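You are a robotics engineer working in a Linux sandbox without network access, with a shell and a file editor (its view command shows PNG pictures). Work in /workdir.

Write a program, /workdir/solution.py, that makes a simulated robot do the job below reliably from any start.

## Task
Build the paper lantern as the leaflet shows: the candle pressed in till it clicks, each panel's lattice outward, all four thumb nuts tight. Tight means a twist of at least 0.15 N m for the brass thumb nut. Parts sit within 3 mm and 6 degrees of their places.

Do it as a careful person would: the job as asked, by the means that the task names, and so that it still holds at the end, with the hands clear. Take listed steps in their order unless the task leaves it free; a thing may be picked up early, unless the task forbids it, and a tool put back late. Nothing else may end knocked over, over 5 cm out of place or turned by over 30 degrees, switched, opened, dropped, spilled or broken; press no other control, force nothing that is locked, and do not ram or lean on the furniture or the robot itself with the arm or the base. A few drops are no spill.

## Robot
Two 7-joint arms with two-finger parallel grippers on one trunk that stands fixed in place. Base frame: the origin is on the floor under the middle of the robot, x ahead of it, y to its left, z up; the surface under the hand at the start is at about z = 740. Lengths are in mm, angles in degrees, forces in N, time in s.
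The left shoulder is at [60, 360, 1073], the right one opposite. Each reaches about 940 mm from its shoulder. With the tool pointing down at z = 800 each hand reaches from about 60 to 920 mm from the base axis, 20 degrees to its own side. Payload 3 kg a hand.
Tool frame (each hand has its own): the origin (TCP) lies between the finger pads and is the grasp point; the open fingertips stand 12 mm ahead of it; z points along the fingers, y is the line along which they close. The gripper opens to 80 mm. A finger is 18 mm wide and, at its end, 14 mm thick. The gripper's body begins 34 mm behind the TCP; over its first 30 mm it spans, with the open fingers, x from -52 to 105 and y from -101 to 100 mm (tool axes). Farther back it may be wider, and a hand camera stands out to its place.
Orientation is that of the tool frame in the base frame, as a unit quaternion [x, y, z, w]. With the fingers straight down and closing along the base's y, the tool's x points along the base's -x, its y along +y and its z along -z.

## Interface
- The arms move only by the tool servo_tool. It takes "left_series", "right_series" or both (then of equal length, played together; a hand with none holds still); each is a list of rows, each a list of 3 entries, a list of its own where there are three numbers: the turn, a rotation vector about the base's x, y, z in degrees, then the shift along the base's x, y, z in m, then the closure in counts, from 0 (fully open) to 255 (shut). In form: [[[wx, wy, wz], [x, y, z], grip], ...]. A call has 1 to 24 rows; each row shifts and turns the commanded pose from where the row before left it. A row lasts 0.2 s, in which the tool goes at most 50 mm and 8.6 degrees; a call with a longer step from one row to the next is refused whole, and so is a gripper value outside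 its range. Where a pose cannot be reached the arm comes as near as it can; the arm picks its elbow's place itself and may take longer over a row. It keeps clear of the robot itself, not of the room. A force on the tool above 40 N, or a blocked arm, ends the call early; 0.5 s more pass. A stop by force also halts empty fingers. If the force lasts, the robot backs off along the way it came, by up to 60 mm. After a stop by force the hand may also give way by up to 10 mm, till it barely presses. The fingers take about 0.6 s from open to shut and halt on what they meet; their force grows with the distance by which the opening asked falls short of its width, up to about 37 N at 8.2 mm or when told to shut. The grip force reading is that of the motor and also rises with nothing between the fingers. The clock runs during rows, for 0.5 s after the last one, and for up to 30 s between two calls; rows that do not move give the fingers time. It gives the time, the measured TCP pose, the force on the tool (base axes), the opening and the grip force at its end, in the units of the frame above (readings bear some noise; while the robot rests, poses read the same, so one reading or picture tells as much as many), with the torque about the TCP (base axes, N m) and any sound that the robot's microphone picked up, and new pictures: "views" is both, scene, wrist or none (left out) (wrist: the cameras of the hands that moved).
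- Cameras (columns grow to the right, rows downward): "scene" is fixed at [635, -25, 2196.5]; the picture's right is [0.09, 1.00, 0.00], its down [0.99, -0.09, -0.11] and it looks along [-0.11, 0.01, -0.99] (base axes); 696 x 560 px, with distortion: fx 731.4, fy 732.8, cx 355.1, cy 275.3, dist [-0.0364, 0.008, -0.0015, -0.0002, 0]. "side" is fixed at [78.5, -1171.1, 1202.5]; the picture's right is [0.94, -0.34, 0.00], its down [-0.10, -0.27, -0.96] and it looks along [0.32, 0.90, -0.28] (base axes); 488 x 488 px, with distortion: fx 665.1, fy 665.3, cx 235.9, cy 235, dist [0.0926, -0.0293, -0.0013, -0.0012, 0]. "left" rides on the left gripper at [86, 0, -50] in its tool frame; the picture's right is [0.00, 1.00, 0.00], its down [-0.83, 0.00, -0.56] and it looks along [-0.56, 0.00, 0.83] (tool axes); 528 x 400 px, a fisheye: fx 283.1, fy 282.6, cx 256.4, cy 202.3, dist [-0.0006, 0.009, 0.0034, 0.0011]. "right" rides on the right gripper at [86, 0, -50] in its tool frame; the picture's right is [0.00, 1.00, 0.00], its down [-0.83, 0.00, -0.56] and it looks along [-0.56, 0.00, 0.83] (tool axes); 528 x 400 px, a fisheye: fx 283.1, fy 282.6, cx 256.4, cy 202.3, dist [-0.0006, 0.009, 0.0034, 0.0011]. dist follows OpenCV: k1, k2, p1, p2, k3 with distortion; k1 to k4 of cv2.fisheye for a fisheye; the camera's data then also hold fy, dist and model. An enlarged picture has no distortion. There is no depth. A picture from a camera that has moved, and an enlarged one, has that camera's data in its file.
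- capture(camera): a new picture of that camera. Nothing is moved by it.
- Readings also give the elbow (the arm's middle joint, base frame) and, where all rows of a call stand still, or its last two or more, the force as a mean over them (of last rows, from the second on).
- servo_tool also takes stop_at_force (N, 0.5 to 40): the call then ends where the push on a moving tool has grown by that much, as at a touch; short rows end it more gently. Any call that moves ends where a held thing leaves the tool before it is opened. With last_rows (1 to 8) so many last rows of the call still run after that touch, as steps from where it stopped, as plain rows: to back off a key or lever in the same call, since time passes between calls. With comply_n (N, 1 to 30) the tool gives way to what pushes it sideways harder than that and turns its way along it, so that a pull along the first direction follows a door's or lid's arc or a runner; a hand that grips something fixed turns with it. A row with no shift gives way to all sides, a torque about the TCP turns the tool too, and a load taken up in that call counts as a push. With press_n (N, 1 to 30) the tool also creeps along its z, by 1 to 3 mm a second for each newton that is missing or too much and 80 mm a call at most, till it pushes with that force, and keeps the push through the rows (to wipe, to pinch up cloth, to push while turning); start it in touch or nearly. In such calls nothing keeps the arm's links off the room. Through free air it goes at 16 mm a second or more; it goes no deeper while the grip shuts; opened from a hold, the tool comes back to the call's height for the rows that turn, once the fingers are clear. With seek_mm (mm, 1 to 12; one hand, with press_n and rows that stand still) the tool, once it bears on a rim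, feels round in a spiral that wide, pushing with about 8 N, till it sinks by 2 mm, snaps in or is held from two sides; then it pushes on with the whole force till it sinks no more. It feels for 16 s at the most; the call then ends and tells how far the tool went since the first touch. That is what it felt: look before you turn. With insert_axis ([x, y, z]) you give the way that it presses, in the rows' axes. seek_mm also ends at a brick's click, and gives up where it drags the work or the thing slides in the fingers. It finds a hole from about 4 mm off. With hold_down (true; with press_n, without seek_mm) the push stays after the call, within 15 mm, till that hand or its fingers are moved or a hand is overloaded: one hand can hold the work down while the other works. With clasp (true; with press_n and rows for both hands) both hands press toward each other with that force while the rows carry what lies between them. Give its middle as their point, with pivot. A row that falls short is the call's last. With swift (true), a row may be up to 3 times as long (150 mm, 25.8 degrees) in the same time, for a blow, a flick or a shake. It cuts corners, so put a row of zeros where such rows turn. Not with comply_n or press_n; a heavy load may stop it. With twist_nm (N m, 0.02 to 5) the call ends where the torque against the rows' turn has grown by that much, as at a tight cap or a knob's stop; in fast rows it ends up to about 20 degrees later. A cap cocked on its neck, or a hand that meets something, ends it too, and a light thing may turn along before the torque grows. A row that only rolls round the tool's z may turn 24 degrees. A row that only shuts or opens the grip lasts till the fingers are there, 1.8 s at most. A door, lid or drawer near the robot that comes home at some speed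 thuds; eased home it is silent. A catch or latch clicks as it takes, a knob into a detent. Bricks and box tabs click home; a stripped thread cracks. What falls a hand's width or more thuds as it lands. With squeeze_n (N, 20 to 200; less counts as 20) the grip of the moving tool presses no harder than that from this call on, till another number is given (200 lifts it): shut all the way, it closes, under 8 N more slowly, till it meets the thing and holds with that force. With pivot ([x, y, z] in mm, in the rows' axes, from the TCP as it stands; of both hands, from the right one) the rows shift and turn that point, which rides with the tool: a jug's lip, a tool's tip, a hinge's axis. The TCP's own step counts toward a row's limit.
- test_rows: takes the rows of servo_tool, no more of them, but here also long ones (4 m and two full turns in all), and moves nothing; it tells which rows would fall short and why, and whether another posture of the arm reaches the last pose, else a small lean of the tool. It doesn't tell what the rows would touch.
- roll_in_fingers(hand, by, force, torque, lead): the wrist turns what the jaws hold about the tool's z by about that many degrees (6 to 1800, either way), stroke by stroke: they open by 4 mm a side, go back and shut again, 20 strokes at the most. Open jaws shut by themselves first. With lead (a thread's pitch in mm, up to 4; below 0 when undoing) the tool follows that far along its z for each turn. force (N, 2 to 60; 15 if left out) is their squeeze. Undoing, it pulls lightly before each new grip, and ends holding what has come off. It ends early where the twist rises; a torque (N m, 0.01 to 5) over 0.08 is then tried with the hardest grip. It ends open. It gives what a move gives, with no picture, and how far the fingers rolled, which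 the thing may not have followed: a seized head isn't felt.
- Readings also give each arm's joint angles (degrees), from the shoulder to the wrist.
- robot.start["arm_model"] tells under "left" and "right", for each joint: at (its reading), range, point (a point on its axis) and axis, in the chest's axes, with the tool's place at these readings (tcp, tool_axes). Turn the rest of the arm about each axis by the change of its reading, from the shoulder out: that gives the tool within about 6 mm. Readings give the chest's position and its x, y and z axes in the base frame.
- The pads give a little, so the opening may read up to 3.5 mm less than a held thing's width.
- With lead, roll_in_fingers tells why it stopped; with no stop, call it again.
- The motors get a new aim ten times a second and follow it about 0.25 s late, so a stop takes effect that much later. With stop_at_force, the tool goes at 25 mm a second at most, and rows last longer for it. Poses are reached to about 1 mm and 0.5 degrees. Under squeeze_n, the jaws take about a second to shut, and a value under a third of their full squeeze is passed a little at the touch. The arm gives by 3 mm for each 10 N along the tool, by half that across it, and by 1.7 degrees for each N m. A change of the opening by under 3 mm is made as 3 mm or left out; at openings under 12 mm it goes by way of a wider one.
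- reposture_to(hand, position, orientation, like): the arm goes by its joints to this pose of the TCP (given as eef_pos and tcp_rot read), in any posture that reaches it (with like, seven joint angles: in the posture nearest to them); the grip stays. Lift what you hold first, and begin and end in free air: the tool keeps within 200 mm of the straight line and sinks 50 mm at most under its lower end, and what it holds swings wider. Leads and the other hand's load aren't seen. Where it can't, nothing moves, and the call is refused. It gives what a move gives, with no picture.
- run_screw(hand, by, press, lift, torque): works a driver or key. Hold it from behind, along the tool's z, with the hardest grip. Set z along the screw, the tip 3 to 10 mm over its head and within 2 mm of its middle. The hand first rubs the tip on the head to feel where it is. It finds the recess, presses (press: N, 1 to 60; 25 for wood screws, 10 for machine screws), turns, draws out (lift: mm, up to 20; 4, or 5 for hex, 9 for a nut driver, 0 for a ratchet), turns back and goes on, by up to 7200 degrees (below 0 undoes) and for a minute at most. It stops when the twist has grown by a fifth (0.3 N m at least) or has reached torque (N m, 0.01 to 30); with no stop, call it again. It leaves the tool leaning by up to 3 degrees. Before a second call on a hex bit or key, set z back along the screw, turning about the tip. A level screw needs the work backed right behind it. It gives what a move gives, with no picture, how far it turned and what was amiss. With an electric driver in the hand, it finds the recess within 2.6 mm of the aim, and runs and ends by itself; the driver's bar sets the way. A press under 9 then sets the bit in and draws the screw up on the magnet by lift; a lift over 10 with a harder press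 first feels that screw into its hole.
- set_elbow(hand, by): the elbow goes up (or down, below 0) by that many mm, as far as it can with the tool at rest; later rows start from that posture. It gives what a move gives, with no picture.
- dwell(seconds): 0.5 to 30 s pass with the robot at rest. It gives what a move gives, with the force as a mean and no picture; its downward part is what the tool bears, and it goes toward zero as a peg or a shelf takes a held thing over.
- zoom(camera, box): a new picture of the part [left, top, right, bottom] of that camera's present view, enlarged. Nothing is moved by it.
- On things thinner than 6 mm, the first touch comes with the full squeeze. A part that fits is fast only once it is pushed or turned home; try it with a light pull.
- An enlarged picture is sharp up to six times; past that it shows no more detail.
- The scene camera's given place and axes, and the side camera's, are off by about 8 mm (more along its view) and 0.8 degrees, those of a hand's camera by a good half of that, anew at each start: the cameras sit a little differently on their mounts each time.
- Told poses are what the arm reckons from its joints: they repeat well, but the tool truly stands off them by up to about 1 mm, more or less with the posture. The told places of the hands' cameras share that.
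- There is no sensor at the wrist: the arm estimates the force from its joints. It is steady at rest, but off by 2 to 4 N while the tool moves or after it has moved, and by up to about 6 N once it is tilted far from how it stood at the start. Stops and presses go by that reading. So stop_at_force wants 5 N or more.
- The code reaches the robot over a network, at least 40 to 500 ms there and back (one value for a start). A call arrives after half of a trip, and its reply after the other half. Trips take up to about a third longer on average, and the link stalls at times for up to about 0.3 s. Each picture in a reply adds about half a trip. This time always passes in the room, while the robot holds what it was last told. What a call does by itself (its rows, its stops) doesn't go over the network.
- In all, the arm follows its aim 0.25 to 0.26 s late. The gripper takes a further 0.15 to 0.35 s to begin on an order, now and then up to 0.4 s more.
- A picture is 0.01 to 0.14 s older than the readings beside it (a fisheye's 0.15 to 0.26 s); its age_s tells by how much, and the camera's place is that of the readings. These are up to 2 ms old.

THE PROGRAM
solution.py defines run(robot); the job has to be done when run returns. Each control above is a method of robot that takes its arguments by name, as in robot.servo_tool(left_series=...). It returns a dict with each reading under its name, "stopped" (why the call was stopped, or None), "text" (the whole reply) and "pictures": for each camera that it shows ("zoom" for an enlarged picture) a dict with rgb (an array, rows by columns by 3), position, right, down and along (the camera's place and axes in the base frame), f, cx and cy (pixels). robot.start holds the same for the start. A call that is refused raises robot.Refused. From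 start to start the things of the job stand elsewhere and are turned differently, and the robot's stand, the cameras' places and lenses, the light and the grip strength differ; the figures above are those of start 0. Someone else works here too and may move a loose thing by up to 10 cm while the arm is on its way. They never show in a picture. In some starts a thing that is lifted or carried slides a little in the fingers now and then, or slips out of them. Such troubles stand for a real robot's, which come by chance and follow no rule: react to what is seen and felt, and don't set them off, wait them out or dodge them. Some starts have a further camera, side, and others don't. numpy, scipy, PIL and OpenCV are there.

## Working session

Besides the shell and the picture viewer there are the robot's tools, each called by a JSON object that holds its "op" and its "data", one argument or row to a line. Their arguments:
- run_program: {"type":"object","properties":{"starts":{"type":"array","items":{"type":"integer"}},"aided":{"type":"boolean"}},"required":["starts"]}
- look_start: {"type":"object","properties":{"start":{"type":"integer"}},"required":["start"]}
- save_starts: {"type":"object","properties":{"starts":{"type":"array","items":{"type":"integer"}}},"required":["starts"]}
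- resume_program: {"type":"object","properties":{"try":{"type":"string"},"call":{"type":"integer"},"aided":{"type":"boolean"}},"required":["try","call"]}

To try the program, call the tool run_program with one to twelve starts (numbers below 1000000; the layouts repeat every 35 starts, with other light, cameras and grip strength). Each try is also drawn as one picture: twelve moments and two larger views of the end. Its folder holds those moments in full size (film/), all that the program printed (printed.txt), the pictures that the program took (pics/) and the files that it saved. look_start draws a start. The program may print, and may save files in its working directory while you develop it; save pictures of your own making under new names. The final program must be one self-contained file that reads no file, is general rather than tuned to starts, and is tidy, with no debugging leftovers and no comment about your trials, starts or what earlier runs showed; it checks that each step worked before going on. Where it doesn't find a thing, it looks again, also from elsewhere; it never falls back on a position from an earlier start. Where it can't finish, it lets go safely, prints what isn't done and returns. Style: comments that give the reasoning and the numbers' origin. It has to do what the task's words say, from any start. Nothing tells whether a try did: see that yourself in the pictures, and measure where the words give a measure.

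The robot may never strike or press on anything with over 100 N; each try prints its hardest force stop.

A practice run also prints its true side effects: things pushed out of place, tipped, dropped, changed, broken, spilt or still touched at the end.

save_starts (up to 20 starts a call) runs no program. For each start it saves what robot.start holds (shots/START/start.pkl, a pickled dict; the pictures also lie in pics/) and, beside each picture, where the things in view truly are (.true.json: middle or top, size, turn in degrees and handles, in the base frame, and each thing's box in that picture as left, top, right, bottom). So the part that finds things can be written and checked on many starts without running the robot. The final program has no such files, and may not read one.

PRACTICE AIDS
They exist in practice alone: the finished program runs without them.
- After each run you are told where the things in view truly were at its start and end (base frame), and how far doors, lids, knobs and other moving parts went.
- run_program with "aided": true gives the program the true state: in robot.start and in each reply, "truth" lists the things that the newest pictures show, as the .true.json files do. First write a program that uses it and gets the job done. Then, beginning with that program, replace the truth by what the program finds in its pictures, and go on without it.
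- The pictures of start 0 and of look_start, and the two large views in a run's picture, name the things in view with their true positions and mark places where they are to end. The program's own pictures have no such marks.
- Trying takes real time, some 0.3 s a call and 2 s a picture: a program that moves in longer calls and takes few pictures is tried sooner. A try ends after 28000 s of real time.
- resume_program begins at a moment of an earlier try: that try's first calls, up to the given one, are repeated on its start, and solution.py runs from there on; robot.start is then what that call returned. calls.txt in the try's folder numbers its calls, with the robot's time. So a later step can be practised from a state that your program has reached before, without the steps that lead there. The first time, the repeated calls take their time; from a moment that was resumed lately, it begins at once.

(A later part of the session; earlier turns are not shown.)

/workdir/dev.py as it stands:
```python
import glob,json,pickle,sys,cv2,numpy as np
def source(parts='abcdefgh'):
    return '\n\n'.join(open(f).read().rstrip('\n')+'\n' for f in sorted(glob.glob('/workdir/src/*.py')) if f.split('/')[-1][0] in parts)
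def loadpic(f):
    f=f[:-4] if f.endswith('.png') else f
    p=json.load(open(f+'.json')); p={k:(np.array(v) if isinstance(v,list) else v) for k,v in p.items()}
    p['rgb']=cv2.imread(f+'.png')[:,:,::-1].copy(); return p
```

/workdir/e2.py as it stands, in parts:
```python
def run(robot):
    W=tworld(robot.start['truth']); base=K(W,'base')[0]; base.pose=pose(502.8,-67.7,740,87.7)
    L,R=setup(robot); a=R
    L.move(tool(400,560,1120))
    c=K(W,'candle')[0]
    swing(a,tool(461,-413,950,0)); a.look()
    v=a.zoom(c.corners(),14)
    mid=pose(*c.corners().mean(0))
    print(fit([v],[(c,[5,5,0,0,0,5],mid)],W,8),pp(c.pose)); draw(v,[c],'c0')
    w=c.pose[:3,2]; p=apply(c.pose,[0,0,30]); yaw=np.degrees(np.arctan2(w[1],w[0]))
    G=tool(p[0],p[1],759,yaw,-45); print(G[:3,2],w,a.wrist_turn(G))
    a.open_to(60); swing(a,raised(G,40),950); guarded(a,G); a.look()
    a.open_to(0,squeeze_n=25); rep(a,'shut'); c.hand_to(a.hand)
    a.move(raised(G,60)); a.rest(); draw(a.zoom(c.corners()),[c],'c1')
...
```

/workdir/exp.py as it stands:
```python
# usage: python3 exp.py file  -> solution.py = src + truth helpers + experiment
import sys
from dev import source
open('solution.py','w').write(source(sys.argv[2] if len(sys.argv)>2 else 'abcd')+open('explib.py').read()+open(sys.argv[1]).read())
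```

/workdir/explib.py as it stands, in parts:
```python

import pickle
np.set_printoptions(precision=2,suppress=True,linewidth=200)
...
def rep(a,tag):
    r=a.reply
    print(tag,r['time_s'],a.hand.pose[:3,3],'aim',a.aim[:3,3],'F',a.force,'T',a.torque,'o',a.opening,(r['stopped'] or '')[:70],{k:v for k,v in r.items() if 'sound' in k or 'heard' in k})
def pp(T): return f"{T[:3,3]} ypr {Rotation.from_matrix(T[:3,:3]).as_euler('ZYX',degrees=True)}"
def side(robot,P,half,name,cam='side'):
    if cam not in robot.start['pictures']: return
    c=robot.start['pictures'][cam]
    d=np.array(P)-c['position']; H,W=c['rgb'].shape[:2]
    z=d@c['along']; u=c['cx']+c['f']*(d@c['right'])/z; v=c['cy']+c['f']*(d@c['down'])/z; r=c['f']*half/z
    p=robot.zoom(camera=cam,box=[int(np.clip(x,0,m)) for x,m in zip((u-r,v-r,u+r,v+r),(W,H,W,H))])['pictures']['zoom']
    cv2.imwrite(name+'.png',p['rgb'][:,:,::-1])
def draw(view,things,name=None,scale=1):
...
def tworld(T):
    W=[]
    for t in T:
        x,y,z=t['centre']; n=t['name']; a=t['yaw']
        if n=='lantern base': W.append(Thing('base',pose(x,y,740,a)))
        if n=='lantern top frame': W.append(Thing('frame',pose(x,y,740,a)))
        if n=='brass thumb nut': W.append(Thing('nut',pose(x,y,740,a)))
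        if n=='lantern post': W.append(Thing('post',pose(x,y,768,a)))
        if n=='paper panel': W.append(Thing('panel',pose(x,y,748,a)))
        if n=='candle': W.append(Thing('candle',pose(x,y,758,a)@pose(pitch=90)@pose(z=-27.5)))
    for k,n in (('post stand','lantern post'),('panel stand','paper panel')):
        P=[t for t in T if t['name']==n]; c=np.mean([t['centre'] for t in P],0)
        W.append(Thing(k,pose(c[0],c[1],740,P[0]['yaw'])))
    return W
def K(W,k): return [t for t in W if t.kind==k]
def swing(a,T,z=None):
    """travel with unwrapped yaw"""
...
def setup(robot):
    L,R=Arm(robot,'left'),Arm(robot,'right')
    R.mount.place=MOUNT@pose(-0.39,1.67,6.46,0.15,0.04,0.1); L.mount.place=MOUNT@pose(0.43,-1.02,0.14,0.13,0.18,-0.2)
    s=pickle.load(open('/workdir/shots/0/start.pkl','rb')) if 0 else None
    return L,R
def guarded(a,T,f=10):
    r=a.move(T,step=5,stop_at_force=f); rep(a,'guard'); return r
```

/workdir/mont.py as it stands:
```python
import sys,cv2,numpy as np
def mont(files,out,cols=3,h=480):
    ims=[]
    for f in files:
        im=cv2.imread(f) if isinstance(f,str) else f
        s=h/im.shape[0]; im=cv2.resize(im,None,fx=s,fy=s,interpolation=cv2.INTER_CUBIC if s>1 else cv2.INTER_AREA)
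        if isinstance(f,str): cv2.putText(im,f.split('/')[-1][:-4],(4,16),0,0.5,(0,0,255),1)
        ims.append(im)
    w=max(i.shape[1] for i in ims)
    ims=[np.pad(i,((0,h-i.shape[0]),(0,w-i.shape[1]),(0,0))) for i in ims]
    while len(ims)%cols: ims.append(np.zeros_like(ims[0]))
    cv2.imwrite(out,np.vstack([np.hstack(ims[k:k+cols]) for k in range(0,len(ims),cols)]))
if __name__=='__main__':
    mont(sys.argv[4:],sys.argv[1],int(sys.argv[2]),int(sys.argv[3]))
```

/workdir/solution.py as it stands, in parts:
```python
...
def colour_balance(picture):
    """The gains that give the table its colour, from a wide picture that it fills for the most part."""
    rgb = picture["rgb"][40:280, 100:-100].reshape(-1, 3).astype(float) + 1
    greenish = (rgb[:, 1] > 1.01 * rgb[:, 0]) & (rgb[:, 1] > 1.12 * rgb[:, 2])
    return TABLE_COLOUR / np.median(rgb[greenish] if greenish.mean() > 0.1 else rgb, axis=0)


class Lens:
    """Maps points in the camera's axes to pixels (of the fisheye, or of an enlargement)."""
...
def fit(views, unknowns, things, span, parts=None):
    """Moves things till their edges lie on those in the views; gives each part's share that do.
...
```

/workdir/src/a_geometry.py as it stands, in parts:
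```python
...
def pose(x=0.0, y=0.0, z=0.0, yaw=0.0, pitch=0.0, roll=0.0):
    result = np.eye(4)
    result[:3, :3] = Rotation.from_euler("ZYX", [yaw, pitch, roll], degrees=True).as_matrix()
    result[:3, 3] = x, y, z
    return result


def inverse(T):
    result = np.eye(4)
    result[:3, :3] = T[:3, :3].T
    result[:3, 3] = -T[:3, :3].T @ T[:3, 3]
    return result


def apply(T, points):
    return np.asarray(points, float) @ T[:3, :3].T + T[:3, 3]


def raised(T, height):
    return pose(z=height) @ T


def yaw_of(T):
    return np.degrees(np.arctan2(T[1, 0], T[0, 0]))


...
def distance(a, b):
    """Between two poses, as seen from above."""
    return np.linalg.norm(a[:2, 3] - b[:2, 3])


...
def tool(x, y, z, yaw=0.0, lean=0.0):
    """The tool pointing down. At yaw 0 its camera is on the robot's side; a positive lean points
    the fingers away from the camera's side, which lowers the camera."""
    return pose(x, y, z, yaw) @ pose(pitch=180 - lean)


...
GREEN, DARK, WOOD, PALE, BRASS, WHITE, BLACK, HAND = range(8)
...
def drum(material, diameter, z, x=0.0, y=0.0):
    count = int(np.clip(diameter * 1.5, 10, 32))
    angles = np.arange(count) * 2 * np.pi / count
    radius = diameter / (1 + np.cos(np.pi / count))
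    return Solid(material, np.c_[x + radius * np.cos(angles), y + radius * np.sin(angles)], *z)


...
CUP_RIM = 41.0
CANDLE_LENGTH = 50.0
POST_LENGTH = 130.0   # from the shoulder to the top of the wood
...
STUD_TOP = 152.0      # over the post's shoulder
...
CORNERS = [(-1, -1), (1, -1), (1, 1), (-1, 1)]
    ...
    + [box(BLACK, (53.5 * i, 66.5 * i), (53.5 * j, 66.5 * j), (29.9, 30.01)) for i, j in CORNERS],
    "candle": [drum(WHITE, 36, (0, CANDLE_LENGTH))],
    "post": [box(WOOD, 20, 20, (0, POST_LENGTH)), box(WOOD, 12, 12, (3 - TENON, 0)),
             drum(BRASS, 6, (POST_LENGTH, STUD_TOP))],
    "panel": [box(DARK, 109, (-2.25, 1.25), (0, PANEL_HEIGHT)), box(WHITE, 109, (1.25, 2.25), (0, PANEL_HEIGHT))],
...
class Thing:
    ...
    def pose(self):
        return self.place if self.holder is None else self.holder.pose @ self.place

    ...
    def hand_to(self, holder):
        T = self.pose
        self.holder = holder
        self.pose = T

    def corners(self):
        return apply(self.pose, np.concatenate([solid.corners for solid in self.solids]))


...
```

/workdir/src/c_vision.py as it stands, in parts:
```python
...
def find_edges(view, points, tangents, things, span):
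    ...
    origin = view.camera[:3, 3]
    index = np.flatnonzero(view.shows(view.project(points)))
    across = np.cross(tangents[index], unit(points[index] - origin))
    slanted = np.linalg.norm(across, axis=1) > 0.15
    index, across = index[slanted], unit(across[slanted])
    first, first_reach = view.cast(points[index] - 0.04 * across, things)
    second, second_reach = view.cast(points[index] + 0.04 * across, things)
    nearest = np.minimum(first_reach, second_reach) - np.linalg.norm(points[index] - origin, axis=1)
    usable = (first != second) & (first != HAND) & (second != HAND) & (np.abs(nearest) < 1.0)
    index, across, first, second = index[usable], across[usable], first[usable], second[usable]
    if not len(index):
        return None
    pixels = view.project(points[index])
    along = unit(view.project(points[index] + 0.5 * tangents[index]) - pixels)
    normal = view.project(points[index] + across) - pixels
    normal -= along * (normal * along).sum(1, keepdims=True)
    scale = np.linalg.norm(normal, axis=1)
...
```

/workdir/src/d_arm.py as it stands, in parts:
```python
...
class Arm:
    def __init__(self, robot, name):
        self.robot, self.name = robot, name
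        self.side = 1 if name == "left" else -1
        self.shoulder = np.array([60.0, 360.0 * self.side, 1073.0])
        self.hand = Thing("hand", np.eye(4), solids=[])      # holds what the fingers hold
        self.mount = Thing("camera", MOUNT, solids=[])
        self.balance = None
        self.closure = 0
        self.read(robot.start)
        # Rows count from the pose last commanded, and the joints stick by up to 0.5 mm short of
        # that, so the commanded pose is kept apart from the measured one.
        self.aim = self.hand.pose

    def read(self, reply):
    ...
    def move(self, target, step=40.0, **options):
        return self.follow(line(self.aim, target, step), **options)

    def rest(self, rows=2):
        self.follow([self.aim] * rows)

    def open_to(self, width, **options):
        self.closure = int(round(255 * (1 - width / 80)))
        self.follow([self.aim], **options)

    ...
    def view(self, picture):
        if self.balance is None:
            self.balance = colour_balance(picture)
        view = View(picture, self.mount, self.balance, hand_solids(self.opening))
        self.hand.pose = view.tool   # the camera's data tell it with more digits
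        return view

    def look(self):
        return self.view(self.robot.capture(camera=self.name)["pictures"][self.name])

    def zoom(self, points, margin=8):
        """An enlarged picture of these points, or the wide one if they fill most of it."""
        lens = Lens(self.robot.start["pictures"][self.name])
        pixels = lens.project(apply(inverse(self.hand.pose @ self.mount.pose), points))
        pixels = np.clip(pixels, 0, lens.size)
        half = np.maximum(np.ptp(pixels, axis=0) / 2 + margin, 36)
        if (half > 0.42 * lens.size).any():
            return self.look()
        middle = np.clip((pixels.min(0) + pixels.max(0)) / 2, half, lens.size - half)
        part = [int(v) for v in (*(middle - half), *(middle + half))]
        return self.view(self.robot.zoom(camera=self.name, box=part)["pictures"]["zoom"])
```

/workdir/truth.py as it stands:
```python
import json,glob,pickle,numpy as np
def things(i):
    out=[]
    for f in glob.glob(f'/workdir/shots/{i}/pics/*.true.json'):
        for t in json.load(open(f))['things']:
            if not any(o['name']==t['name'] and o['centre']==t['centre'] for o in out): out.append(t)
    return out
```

View /workdir/view/a.png

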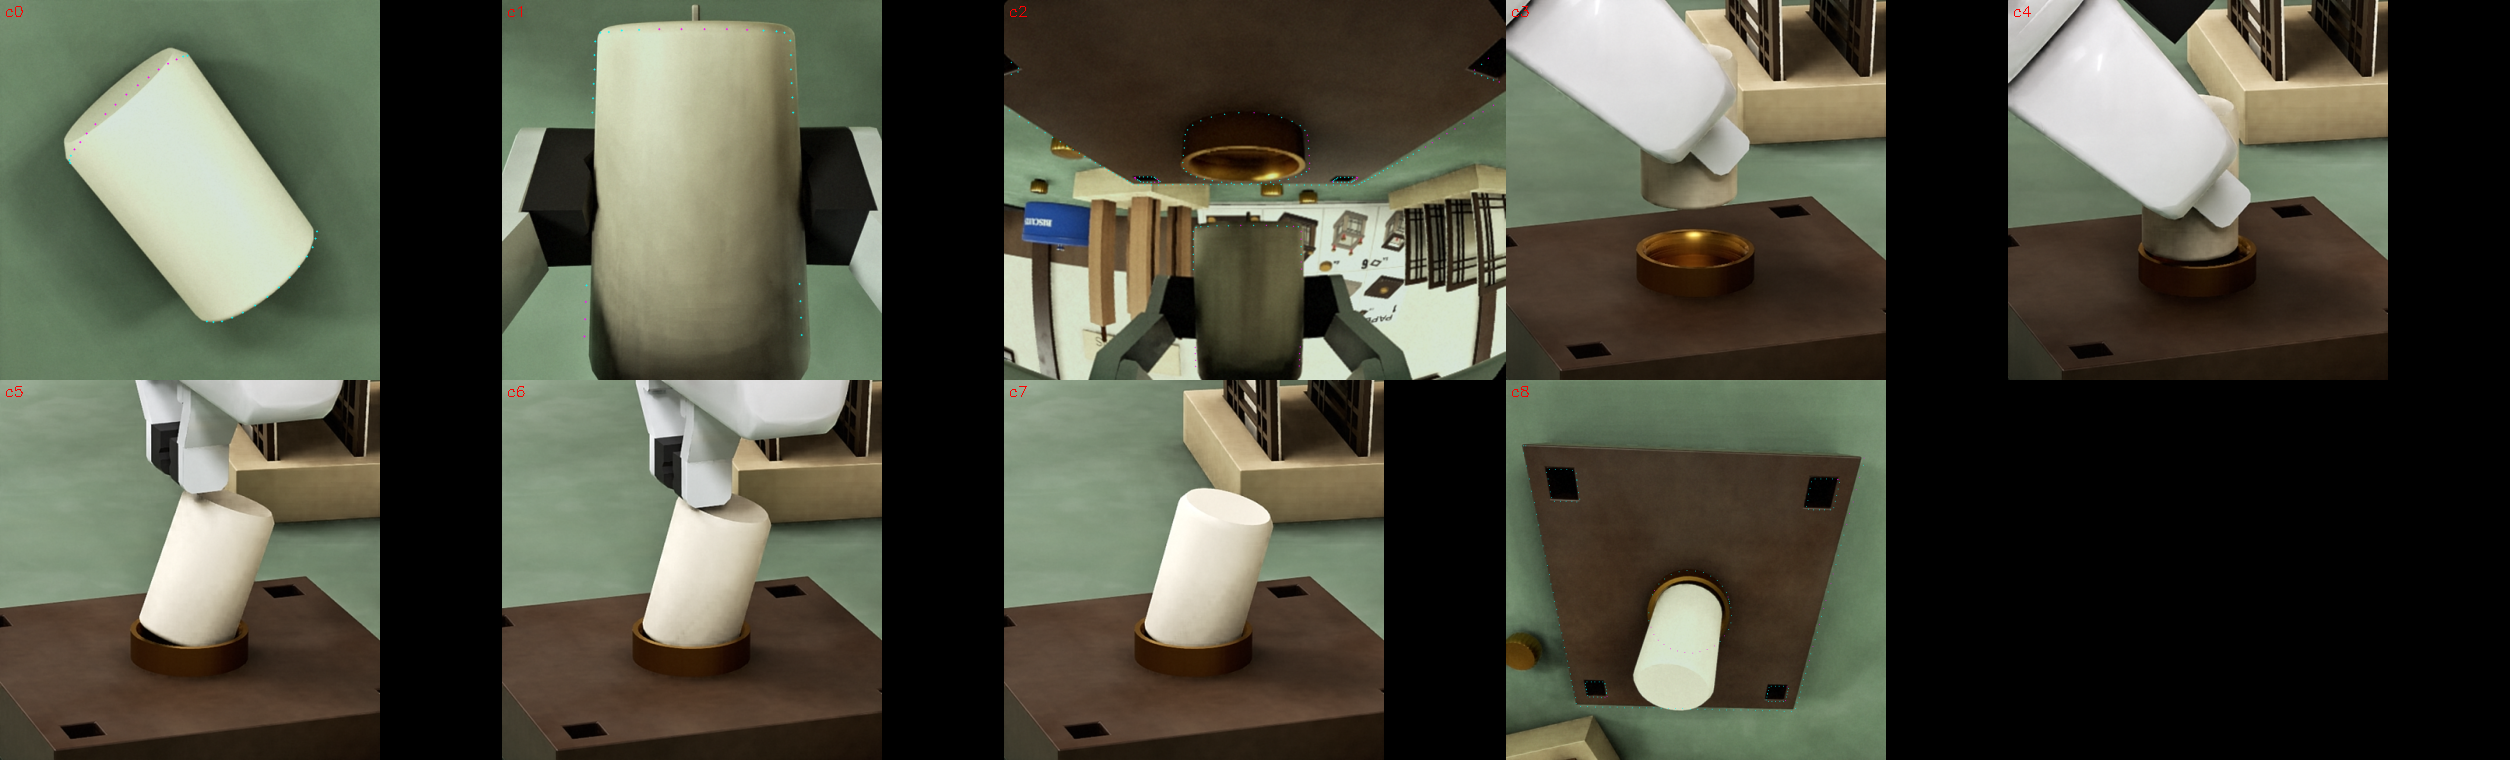

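```bash
cd /workdir && python3 - <<'E'
s=open('src/c_vision.py').read()
s=s.replace("(np.abs(nearest) < 1.0)","(np.abs(nearest) < 4.0)")
open('src/c_vision.py','w').write(s)
for f in ('explib.py','tw.py'):
    s=open(f).read()
    s=s.replace("pose(x,y,758,a)@pose(pitch=90)","pose(x,y,758,a+180)@pose(pitch=90)")
    open(f,'w').write(s)
s=open('src/a_geometry.py').read()
s=s.replace('''"candle": [drum(WHITE, 36, (0, CANDLE_LENGTH))],''','''"candle": [drum(WHITE, 36, (2, CANDLE_LENGTH - 2)), drum(WHITE, 33, (0, CANDLE_LENGTH))],''')
open('src/a_geometry.py','w').write(s)
s=open('e2.py').read()
s=s.replace("swing(a,tool(461,-413,950,0))","swing(a,tool(461+86,-413,1000,0))")
open('e2.py','w').write(s)
s=open('explib.py').read()
s=s.replace("import pickle","import pickle,warnings\nwarnings.simplefilter('ignore')").replace("(r['stopped'] or '')[:70]","(r['stopped'] or '')[30:170]")
open('explib.py','w').write(s)
E
python3 exp.py e2.py && python3 -c "import solution"
```

```text
(no output)
```

{"op": "run_program", "data": {
  "starts": [0],
  "aided": true
}}

```text
start 0: the program ran to its end; ended at 49 s after 31 calls; force stops 0; side effects: none; picture: runs/013_start0/film.png
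truly, at the start (base frame, mm): lantern base middle [503.0, -68.0, 760.0], turned 88.0 degrees; lantern post middle [644.0, -164.0, 835.0], turned 16.0 degrees; paper panel middle [642.0, 225.0, 812.0], turned -100.0 degrees; lantern post middle [660.0, -221.0, 835.0], turned -74.0 degrees; paper panel middle [686.0, 217.0, 812.0], turned -100.0 degrees; lantern post middle [718.0, -205.0, 835.0], turned 106.0 degrees; paper panel middle [721.0, 211.0, 812.0], turned -100.0 degrees; lantern post middle [701.0, -147.0, 835.0], turned -164.0 degrees; paper panel middle [764.0, 204.0, 812.0], turned -100.0 degrees; lantern top frame middle [440.0, 354.0, 747.0], turned -92.0 degrees; candle middle [461.0, -413.0, 758.0], turned -143.0 degrees; brass thumb nut middle [752.0, 6.0, 748.0], turned -92.0 degrees; brass thumb nut middle [545.0, -182.0, 748.0], turned -176.0 degrees; brass thumb nut middle [671.0, -336.0, 748.0], turned -168.0 degrees; brass thumb nut middle [697.0, -45.0, 748.0], turned 90.0 degrees; panel stand middle [703.0, 214.0, 753.0], turned -100.0 degrees
truly, at the end (base frame, mm): lantern base middle [503.0, -68.0, 760.0], turned 88.0 degrees; lantern post middle [644.0, -164.0, 835.0], turned 16.0 degrees; paper panel middle [642.0, 225.0, 812.0], turned -100.0 degrees; lantern post middle [660.0, -221.0, 835.0], turned -74.0 degrees; paper panel middle [686.0, 217.0, 812.0], turned -100.0 degrees; lantern post middle [718.0, -205.0, 835.0], turned 106.0 degrees; paper panel middle [721.0, 211.0, 812.0], turned -100.0 degrees; lantern post middle [701.0, -147.0, 835.0], turned -164.0 degrees; paper panel middle [764.0, 204.0, 812.0], turned -100.0 degrees; lantern top frame middle [440.0, 354.0, 747.0], turned -92.0 degrees; candle middle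 [503.0, -68.0, 800.0], turned 176.0 degrees; brass thumb nut middle [752.0, 6.0, 748.0], turned -92.0 degrees; brass thumb nut middle [545.0, -182.0, 748.0], turned -176.0 degrees; brass thumb nut middle [671.0, -336.0, 748.0], turned -168.0 degrees; brass thumb nut middle [697.0, -45.0, 748.0], turned 90.0 degrees; post stand middle [681.0, -184.0, 754.0], turned -74.0 degrees
[0.73] [ 438.08 -428.58  758.  ] ypr [37.02 90.    0.  ]
[-0.56 -0.43 -0.71] [0.8 0.6 0. ] -44.18606978842536
guard 14.4 [ 462.2 -410.   758.7] aim [ 462.03 -410.51  759.  ] F [ 0.8 -0.1  1.9] T [-0.05  0.1   0.08] o 60.0  {}
shut 16.9 [ 462.2 -410.   758.9] aim [ 462.03 -410.51  759.  ] F [ 0.8 -0.1  2.2] T [0.03 0.08 0.08] o 35.8  {}
[501.91 -67.36 802.44] ypr [ 177.89   45.04 -179.99] [ 0.71 -0.03 -0.71]
guard 30.1 [502.8 -68.  805.7] aim [502.8 -68.  805.7] F [-1.   4.1  2.1] T [-0.16  0.03 -0.28] o 35.8  the force on the tool changed by as much as was asked; the commanded pose now lies on the row's line, as far along as the tool got {}
guard 41.0 [502.8 -66.5 841.3] aim [502.8 -66.5 841.3] F [-0.8  0.6  2.3] T [-0.12 -0.09  0.05] o 9.4  the force on the tool changed by as much as was asked; the commanded pose now lies on the row's line, as far along as the tool got {}

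guard 42.3 [503.2 -66.7 840.6] aim [503.2 -66.7 840.6] F [0.5 0.6 1.2] T [-0.25  0.17  0.03] o 9.4  the force on the tool changed by as much as was asked; the commanded pose now lies on the row's line, as far along as the tool got {'heard': 'snap'}

guard 43.6 [502.5 -66.8 839.9] aim [502.5 -66.8 839.9] F [0.4 0.6 1.4] T [-0.27  0.15  0.05] o 9.4  the force on the tool changed by as much as was asked; the commanded pose now lies on the row's line, as far along as the tool got {}

guard 44.9 [502.4 -66.6 839.9] aim [502.4 -66.6 839.9] F [-0.7  0.8  1.3] T [-0.27  0.14  0.15] o 9.4  the force on the tool changed by as much as was asked; the commanded pose now lies on the row's line, as far along as the tool got {}
```

```bash
cd /workdir && python3 mont.py view/a.png 5 300 runs/013_start0/c[0-8].png
```

```text
(no output)
```

View /workdir/view/a.png

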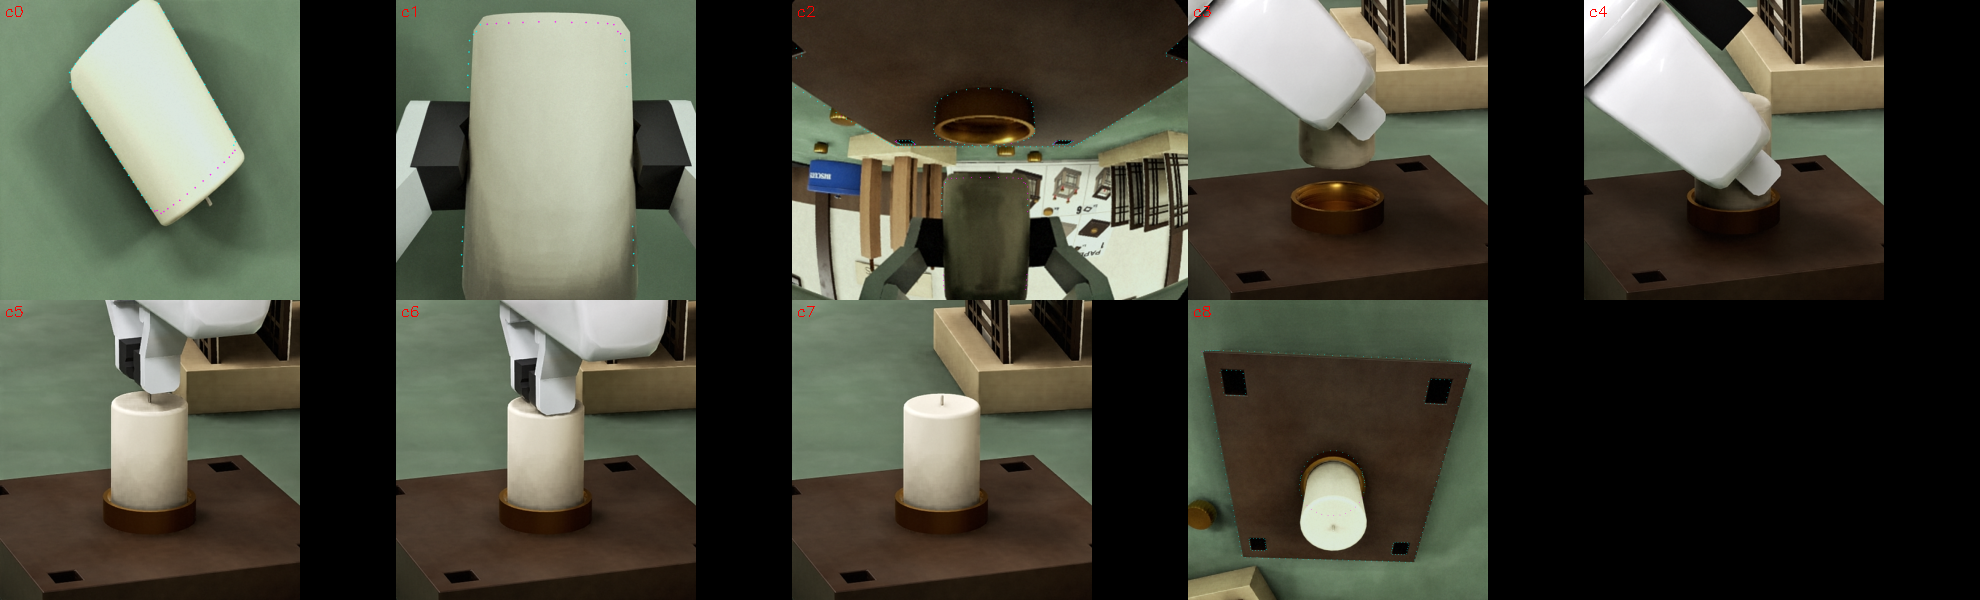

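```bash
cd /workdir
python3 - <<'E'
s=open('src/a_geometry.py').read()
s=s.replace("CANDLE_LENGTH = 50.0","CANDLE_LENGTH = 55.0")
open('src/a_geometry.py','w').write(s)
s=open('src/d_arm.py').read()
s=s.replace('''        self.balance = None
''','''        self.balance = self.lens = None
''').replace('''            self.balance = colour_balance(picture)
''','''            self.balance, self.lens = colour_balance(picture), Lens(picture)
''').replace('''        lens = Lens(self.robot.start["pictures"][self.name])
''','''        lens = self.lens
''')
open('src/d_arm.py','w').write(s)
from truth import things
T=[{k:t[k] for k in('name','centre','yaw')} for t in things(0)]
s=open('explib.py').read()
s=s.replace("    s=pickle.load(open('/workdir/shots/0/start.pkl','rb')) if 0 else None\n","    global SIDE; SIDE=dict(position=np.array([78.5,-1171.1,1202.5]),right=np.array([.94,-.34,0]),down=np.array([-.1,-.27,-.96]),along=np.array([.32,.9,-.28]),f=665,cx=235.9,cy=235,rgb=np.zeros((488,488)))\n")
s=s.replace("""    if cam not in robot.start['pictures']: return
    c=robot.start['pictures'][cam]""","    c=SIDE")
s+=f"T0={T}\n"
open('explib.py','w').write(s)
E
cat > e3.py <<'E'
def run(robot):
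    W=tworld(T0); base=K(W,'base')[0]; base.pose=pose(502.8,-67.7,740,87.7); c=K(W,'candle')[0]; c.pose=base.pose@pose(z=32.5)
    L,R=setup(robot); a=R
    a.open_to(44); a.move(tool(520,-100,1090,0)); a.look()
    posts=sorted(K(W,'post'),key=lambda t:t.pose[0,3])
    free=[base.pose@pose(60*i,60*j,30,np.degrees(np.arctan2(-j,-i))-45) for i,j in CORNERS]
    for n,p in enumerate(posts):
        x,y=p.pose[:2,3]; yaw=(yaw_of(p.pose)+45)%90-45
        swing(a,tool(x,y,950,yaw),1000)
        v=a.zoom(p.corners())
        print(fit([v],[(p,[3,3,0,0,0,3])],W,4),pp(p.pose)); draw(v,[p]+W,f'p{n}a')
        x,y=p.pose[:2,3]; yaw=(yaw_of(p.pose)+45)%90-45
        G=tool(x,y,890,yaw); a.move(G); a.rest(); a.open_to(0,squeeze_n=200); rep(a,'shut'); p.hand_to(a.hand)
        a.move(raised(G,30),10); rep(a,'lift')
        goal=min(free,key=lambda T:abs((yaw_of(T)-yaw_of(p.pose)+180)%360-180)); free=[f for f in free if f is not goal]
        T=goal@inverse(p.place); before=p.place
        swing(a,raised(T,26),1085)
        v=a.zoom(np.r_[apply(goal,[[-25,-25,0],[25,25,0],[25,-25,0],[-25,25,0]]),p.corners()[:8]])
        print(fit([v],[(p,[2,.4,2,0,2,0],a.hand.pose),(base,[1,1,0,0,0,.5])],W,3),pp(inverse(before)@p.place),pp(base.pose)); draw(v,[p]+W,f'p{n}b')
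        guarded(a,raised(T,-3),10)
        a.open_to(44); p.hand_to(None); a.move(raised(a.aim,60)); a.rest()
        v=a.zoom(p.corners()); p.pose=goal
        print(fit([v],[(p,[.5,.5,0,2,2,3])],W,3),pp(inverse(goal)@p.pose)); draw(v,[p]+W,f'p{n}c')
    swing(a,tool(500,-68,1050,0)); side(robot,[503,-68,840],130,'s0'); draw(a.zoom(np.r_[base.corners(),*[p.corners() for p in posts]]),W,'s1')
    swing(a,tool(400,-560,1120,0))
E
python3 exp.py e3.py && python3 -c "import solution"
```

```text
(no output)
```

{"op": "resume_program", "data": {
  "try": "013_start0",
  "call": 31
}}

```text
start 0: the program ran to its end; ended at 146 s after 59 calls; force stops 0; side effects: none; picture: runs/014_start0/film.png
truly, at the start (base frame, mm): lantern base middle [503.0, -68.0, 760.0], turned 88.0 degrees; lantern post middle [644.0, -164.0, 835.0], turned 16.0 degrees; paper panel middle [642.0, 225.0, 812.0], turned -100.0 degrees; lantern post middle [660.0, -221.0, 835.0], turned -74.0 degrees; paper panel middle [686.0, 217.0, 812.0], turned -100.0 degrees; lantern post middle [718.0, -205.0, 835.0], turned 106.0 degrees; paper panel middle [721.0, 211.0, 812.0], turned -100.0 degrees; lantern post middle [701.0, -147.0, 835.0], turned -164.0 degrees; paper panel middle [764.0, 204.0, 812.0], turned -100.0 degrees; lantern top frame middle [440.0, 354.0, 747.0], turned -92.0 degrees; candle middle [461.0, -413.0, 758.0], turned -143.0 degrees; brass thumb nut middle [752.0, 6.0, 748.0], turned -92.0 degrees; brass thumb nut middle [545.0, -182.0, 748.0], turned -176.0 degrees; brass thumb nut middle [671.0, -336.0, 748.0], turned -168.0 degrees; brass thumb nut middle [697.0, -45.0, 748.0], turned 90.0 degrees; panel stand middle [703.0, 214.0, 753.0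], turned -100.0 degrees
truly, at the end (base frame, mm): lantern base middle [503.0, -68.0, 760.0], turned 88.0 degrees; lantern post middle [441.0, -125.0, 837.0], turned -2.0 degrees; paper panel middle [642.0, 225.0, 812.0], turned -100.0 degrees; lantern post middle [446.0, -5.0, 837.0], turned -92.0 degrees; paper panel middle [686.0, 217.0, 812.0], turned -100.0 degrees; lantern post middle [561.0, -130.0, 837.0], turned 87.0 degrees; paper panel middle [721.0, 211.0, 812.0], turned -100.0 degrees; lantern post middle [565.0, -10.0, 837.0], turned 178.0 degrees; paper panel middle [764.0, 204.0, 812.0], turned -100.0 degrees; lantern top frame middle [440.0, 354.0, 747.0], turned -92.0 degrees; candle middle [503.0, -68.0, 800.0], turned 176.0 degrees; brass thumb nut middle [752.0, 6.0, 748.0], turned -92.0 degrees; brass thumb nut middle [545.0, -182.0, 748.0], turned -176.0 degrees; brass thumb nut middle [671.0, -336.0, 748.0], turned -168.0 degrees; brass thumb nut middle [697.0, -45.0, 748.0], turned 90.0 degrees
[0.96] [ 643.58 -163.3   768.  ] ypr [15.46  0.    0.  ]
shut 59.9 [ 644.  -163.   890.6] aim [ 643.58 -163.3   890.  ] F [-0.7  1.7  0.2] T [-0.34 -0.13  0.22] o 20.0  {}
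lift 61.6 [ 644.1 -163.1  920.2] aim [ 643.58 -163.3   920.  ] F [-0.1  1.5 -0.2] T [-0.1   0.02  0.16] o 20.0  {}
[0.97 0.94] [-0.31  0.39  1.17] ypr [-0.   -0.02  0.  ] [502.84 -67.02 740.  ] ypr [87.69  0.    0.  ]
guard 68.6 [ 441.6 -124.6  892. ] aim [ 440.93 -125.09  889.6 ] F [-1.7 -0.6  7. ] T [-0.33 -0.1   0.26] o 20.0  {}
[0.97] [-0.45  0.62  0.  ] ypr [-0.02 -0.11  0.17]
[0.97] [ 659.71 -221.01  768.  ] ypr [-74.63   0.     0.  ]
shut 81.4 [ 660.4 -220.2  890.6] aim [ 659.71 -221.01  890.  ] F [-2.5  2.3  1.4] T [-0.33 -0.33  0.27] o 20.0  {}
lift 83.1 [ 660.  -219.9  920.8] aim [ 659.71 -221.01  920.  ] F [ 0.6  2.  -1.3] T [-0.2   0.12  0.14] o 20.0  {}
[0.92 0.95] [-0.49  0.28  1.13] ypr [ 0.   -0.   -0.05] [502.35 -67.26 740.  ] ypr [87.77  0.    0.  ]
guard 90.5 [446.5  -4.9 892.1] aim [446.16  -4.77 889.6 ] F [-1.   1.6  6.9] T [-0.3   0.16  0.28] o 20.0  {}
[0.97] [-0.84  0.11  0.  ] ypr [-0.03  0.15  0.16]
[0.94] [ 701.45 -146.44  768.  ] ypr [-164.86    0.      0.  ]
shut 103.5 [ 701.6 -146.   890.5] aim [ 701.45 -146.44  890.  ] F [-1.8  1.8  0.2] T [-0.26 -0.07  0.11] o 20.0  {}
lift 105.1 [ 701.2 -146.4  920.3] aim [ 701.45 -146.44  920.  ] F [-1.8  2.1 -1.4] T [-0.24 -0.15  0.09] o 20.0  {}
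[0.93 1.  ] [ 0.56 -0.33  1.1 ] ypr [-0.   -0.22  0.  ] [502.51 -66.65 740.  ] ypr [87.48  0.    0.  ]
guard 111.9 [566.2  -9.5 892.1] aim [565.44  -9.78 889.5 ] F [-2.6  0.9  5.8] T [-0.21 -0.16  0.07] o 20.0  {}
[0.99] [-0.19 -1.25  0.  ] ypr [-0.26  0.09 -0.15]
[0.94] [ 718.01 -204.11  768.  ] ypr [105.16   0.     0.  ]
shut 125.0 [ 718.4 -204.4  890.8] aim [ 718.01 -204.11  890.  ] F [-0.5  0.   1.3] T [-0.06 -0.02  0.09] o 20.0  {}
lift 126.6 [ 718.3 -204.1  920.5] aim [ 718.01 -204.11  920.  ] F [0. 2. 1.] T [-0.19 -0.01  0.02] o 20.0  {}
[0.98 0.98] [-0.17  0.64  0.64] ypr [-0.   -0.    0.08] [502.74 -66.64 740.  ] ypr [87.72  0.    0.  ]
guard 133.4 [ 561.8 -130.4  892.2] aim [ 560.63 -130.45  889.8 ] F [0.1 1.8 2.7] T [-0.27  0.14  0.21] o 20.0  {}
[0.97] [0.68 0.   0.  ] ypr [-1.08 -0.16 -0.23]
```

```bash
cd /workdir && python3 mont.py view/a.png 5 400 runs/014_start0/p[03]?.png runs/014_start0/s?.png; wc -l runs/014_start0/calls.txt; tail -2 runs/014_start0/calls.txt
```

```text
90 runs/014_start0/calls.txt
89 141.0 s zoom
90 145.7 s servo_tool
```

View /workdir/view/a.png

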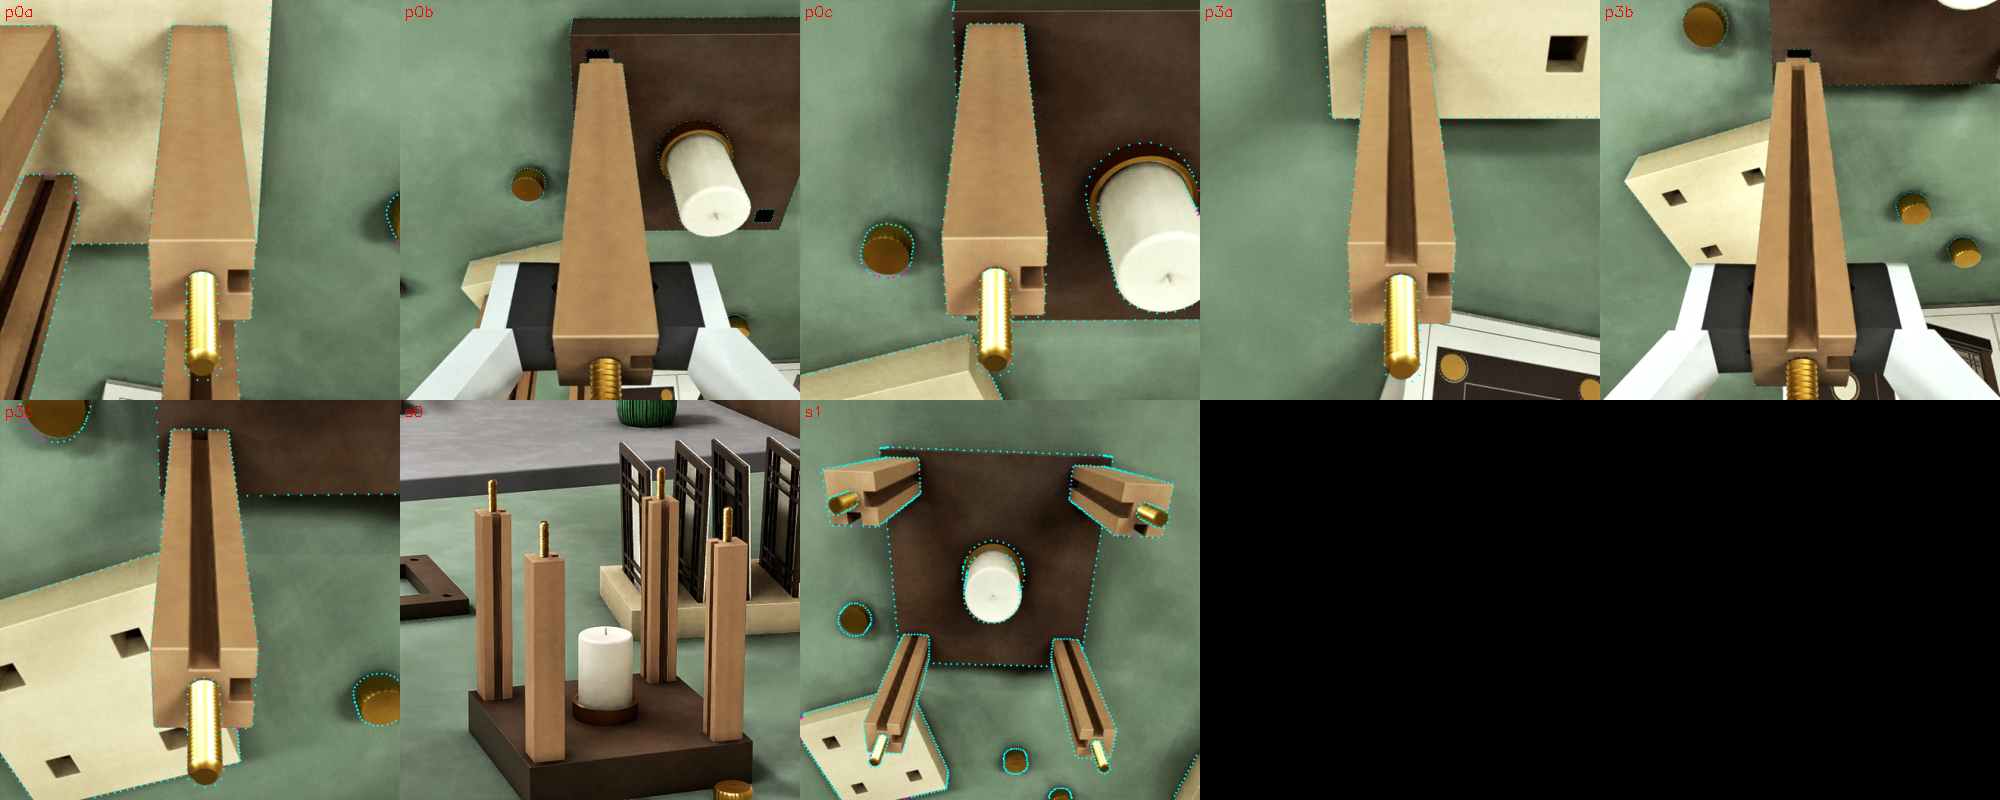

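```bash
cd /workdir && python3 - <<'E'
s=open('src/a_geometry.py').read()
s=s.replace("drum(BRASS, 6, (POST_LENGTH, STUD_TOP))],","drum(BRASS, 6, (POST_LENGTH, STUD_TOP - 1.5)), drum(BRASS, 3.6, (POST_LENGTH, STUD_TOP))],")
open('src/a_geometry.py','w').write(s)
E
cat > e4.py <<'E'
def run(robot):
    W=tworld(T0); base=K(W,'base')[0]; base.pose=pose(502.8,-67.2,740,87.7); c=K(W,'candle')[0]; c.pose=base.pose@pose(z=32.5)
    L,R=setup(robot); a=L
    posts=K(W,'post')
    for p,(i,j) in zip(posts,CORNERS): p.pose=base.pose@pose(60*i,60*j,30,np.degrees(np.arctan2(-j,-i))-45); p.hand_to(base)
    a.open_to(30); a.move(tool(560,230,1090,0)); a.look()
    panels=sorted(K(W,'panel'),key=lambda t:t.pose[0,3])
    for n,p in enumerate(panels):
        x,y=p.pose[:2,3]; yaw=yaw_of(p.pose)
        swing(a,tool(x,y,930,yaw),1000)
        v=a.zoom(p.corners())
        print(fit([v],[(p,[3,3,0,2,0,2],p.pose@pose(z=9))],W,5),pp(p.pose)); draw(v,[p]+W,f'p{n}a')
        x,y,z=apply(p.pose,[0,0,121]); yaw=yaw_of(p.pose)
        G=tool(x,y,z,yaw); a.move(G); a.rest(); a.open_to(0,squeeze_n=200); rep(a,'shut'); p.hand_to(a.hand)
        p.place=inverse(tool(0,0,121))
        a.move(raised(G,30),10); rep(a,'lift')
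        goal=base.pose@pose(yaw=90*n)@pose(0,-60,30)
        two=sorted(posts,key=lambda q:distance(q.pose,goal))[:2]
        T=goal@inverse(p.place)
        swing(a,raised(T,158),1075)
        for it,h in enumerate((158,134,134)):
            if it: a.move(raised(T,h),10); a.rest()
            tops=np.concatenate([apply(q.pose,[[i*14,j*14,z] for i,j in CORNERS for z in (100,152)]) for q in two])
            v=a.zoom(tops)
            sh=fit([v],[(p,[1,.4,.3,.4,.7,.1],a.hand.pose)]+[(q,[1,1,0,.2,.2,1]) for q in two],W,3 if it==0 else 1.5); draw(v,[p]+W,f'p{n}b{it}')
            e=[apply(inverse(p.pose),apply(q.pose,[0,0,130])) for q in two]
            print(sh,'inhand',pp(tool(0,0,121)@p.place),'tops in panel frame',e)
            ends=np.array([apply(q.pose,[0,0,130]) for q in two]); d=ends[1]-ends[0]; d*=np.sign(d@goal[:3,0])
            g=pose(*ends.mean(0)[:2],770,np.degrees(np.arctan2(d[1],d[0])))
            T=g@inverse(p.place)
        side(robot,g[:3,3]+[0,0,135],75,f'p{n}s')
        r=guarded(a,raised(T,120),6); print(a.hand.pose[:3,3]-T[:3,3])
        if not r:
            r=guarded(a,raised(T,-2),10); print(a.hand.pose[:3,3]-T[:3,3])
        if a.hand.pose[2,3]-T[2,3]>50: return
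        a.open_to(30); p.hand_to(None); p.pose=g; a.move(raised(a.aim,60)); a.rest()
    swing(a,tool(400,560,1120,0))
E
python3 exp.py e4.py && python3 -c "import solution"
```

```text
(no output)
```

{"op": "resume_program", "data": {
  "try": "014_start0",
  "call": 90
}}

```text
start 0: the program ran to its end; ended at 217 s after 42 calls; force stops 0; side effects: lantern panel1 is still touched; picture: runs/015_start0/film.png
truly, at the start (base frame, mm): lantern base middle [503.0, -68.0, 760.0], turned 88.0 degrees; lantern post middle [644.0, -164.0, 835.0], turned 16.0 degrees; paper panel middle [642.0, 225.0, 812.0], turned -100.0 degrees; lantern post middle [660.0, -221.0, 835.0], turned -74.0 degrees; paper panel middle [686.0, 217.0, 812.0], turned -100.0 degrees; lantern post middle [718.0, -205.0, 835.0], turned 106.0 degrees; paper panel middle [721.0, 211.0, 812.0], turned -100.0 degrees; lantern post middle [701.0, -147.0, 835.0], turned -164.0 degrees; paper panel middle [764.0, 204.0, 812.0], turned -100.0 degrees; lantern top frame middle [440.0, 354.0, 747.0], turned -92.0 degrees; candle middle [461.0, -413.0, 758.0], turned -143.0 degrees; brass thumb nut middle [752.0, 6.0, 748.0], turned -92.0 degrees; brass thumb nut middle [545.0, -182.0, 748.0], turned -176.0 degrees; brass thumb nut middle [671.0, -336.0, 748.0], turned -168.0 degrees; brass thumb nut middle [697.0, -45.0, 748.0], turned 90.0 degrees; panel stand middle [703.0, 214.0, 753.0], turned -100.0 degrees
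truly, at the end (base frame, mm): lantern base middle [503.0, -68.0, 760.0], turned 88.0 degrees; lantern post middle [441.0, -125.0, 837.0], turned -2.0 degrees; paper panel middle [563.0, -70.0, 834.0], turned 88.0 degrees; lantern post middle [446.0, -5.0, 837.0], turned -92.0 degrees; paper panel middle [504.0, -9.0, 964.0], turned 178.0 degrees; lantern post middle [561.0, -130.0, 837.0], turned 88.0 degrees; paper panel middle [721.0, 209.0, 812.0], turned -103.0 degrees; lantern post middle [565.0, -10.0, 837.0], turned 178.0 degrees; paper panel middle [762.0, 201.0, 812.0], turned -103.0 degrees; lantern top frame middle [440.0, 354.0, 747.0], turned -92.0 degrees; candle middle [503.0, -68.0, 800.0], turned 176.0 degrees; brass thumb nut middle [752.0, 6.0, 748.0], turned -92.0 degrees; brass thumb nut middle [545.0, -182.0, 748.0], turned -176.0 degrees; brass thumb nut middle [671.0, -336.0, 748.0], turned -168.0 degrees; brass thumb nut middle [697.0, -45.0, 748.0], turned 90.0 degrees; post stand middle [681.0, -184.0, 754.0], turned -74.0 degrees
[0.98] [643.31 224.1  748.  ] ypr [-99.76   0.     1.89]
shut 161.6 [639.5 223.8 869.2] aim [639.37 224.77 868.94] F [0.5 0.  0.3] T [ 0.   -0.24 -0.09] o 4.5  {}
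lift 163.2 [640.  224.4 898.6] aim [639.37 224.77 898.94] F [-1.3 -1.1 -1.3] T [ 0.11 -0.3  -0.06] o 4.5  {}
[0.99 0.98 0.97] inhand [-1.01 -0.12 -0.05] ypr [ 0.01  0.3  -0.  ] tops in panel frame [array([-58.01,  -0.13, -28.99]), array([ 62.28,  -0.28, -28.52])]
[0.99 0.98 1.  ] inhand [-1.49 -0.15 -0.17] ypr [ 0.    0.39 -0.01] tops in panel frame [array([-58.65,  -0.2 ,  -4.56]), array([61.86, -0.03, -3.9 ])]
[0.95 0.98 1.  ] inhand [-1.6  -0.14 -0.36] ypr [-0.    0.44 -0.  ] tops in panel frame [array([-59.49,  -0.18,  -4.26]), array([61.38,  0.1 , -4.53])]
guard 180.0 [ 563.   -70.6 1011.2] aim [ 562.66  -68.65 1011.55] F [-1.1  0.7  1.9] T [-0.08 -0.21 -0.03] o 4.5  {}
[  0.34  -1.95 119.65]
guard 186.6 [563.7 -69.7 891.4] aim [562.66 -68.65 889.55] F [-1.3 -0.8  5.9] T [ 0.13 -0.25  0.08] o 4.5  {}
[ 1.04 -1.05 -0.15]
[0.29] [685.39 216.66 748.  ] ypr [-102.55    0.      1.7 ]
shut 202.7 [681.  215.6 868.5] aim [681.88 217.44 868.95] F [-0.8  0.5  0.5] T [-0.01 -0.21 -0.09] o 4.5  {}
lift 204.3 [680.8 216.  898. ] aim [681.88 217.44 898.95] F [-0.5 -0.4 -0.4] T [ 0.11 -0.15 -0.03] o 4.5  {}
[0.92 0.95 0.97] inhand [-2.26 -0.07 -0.01] ypr [0.01 0.69 0.02] tops in panel frame [array([-58.85,  -1.16, -28.12]), array([ 61.05,  -0.93, -26.75])]
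[0.83 0.93 0.85] inhand [-3.27 -0.11 -0.05] ypr [0.02 1.07 0.  ] tops in panel frame [array([-59.98,  -1.35,  -4.43]), array([59.98, -1.23, -3.47])]
[0.91 0.95 0.97] inhand [-3.88 -0.11 -0.19] ypr [ 0.02  1.31 -0.01] tops in panel frame [array([-61.38,  -1.17,  -3.97]), array([58.93, -1.06, -3.57])]
guard 217.3 [ 502.6   -9.4 1019.3] aim [ 502.6   -9.4 1019.3] F [-1.   0.3  1.3] T [ 0.03 -0.17  0.05] o 4.5 the force on the tool changed by as much as was asked; the commanded pose now lies on the row's line, as far along as the tool got {}
[ -0.81  -2.41 127.88]
```

```bash
cd /workdir && python3 mont.py view/a.png 5 400 runs/015_start0/p[01]*.png
```

```text
(no output)
```

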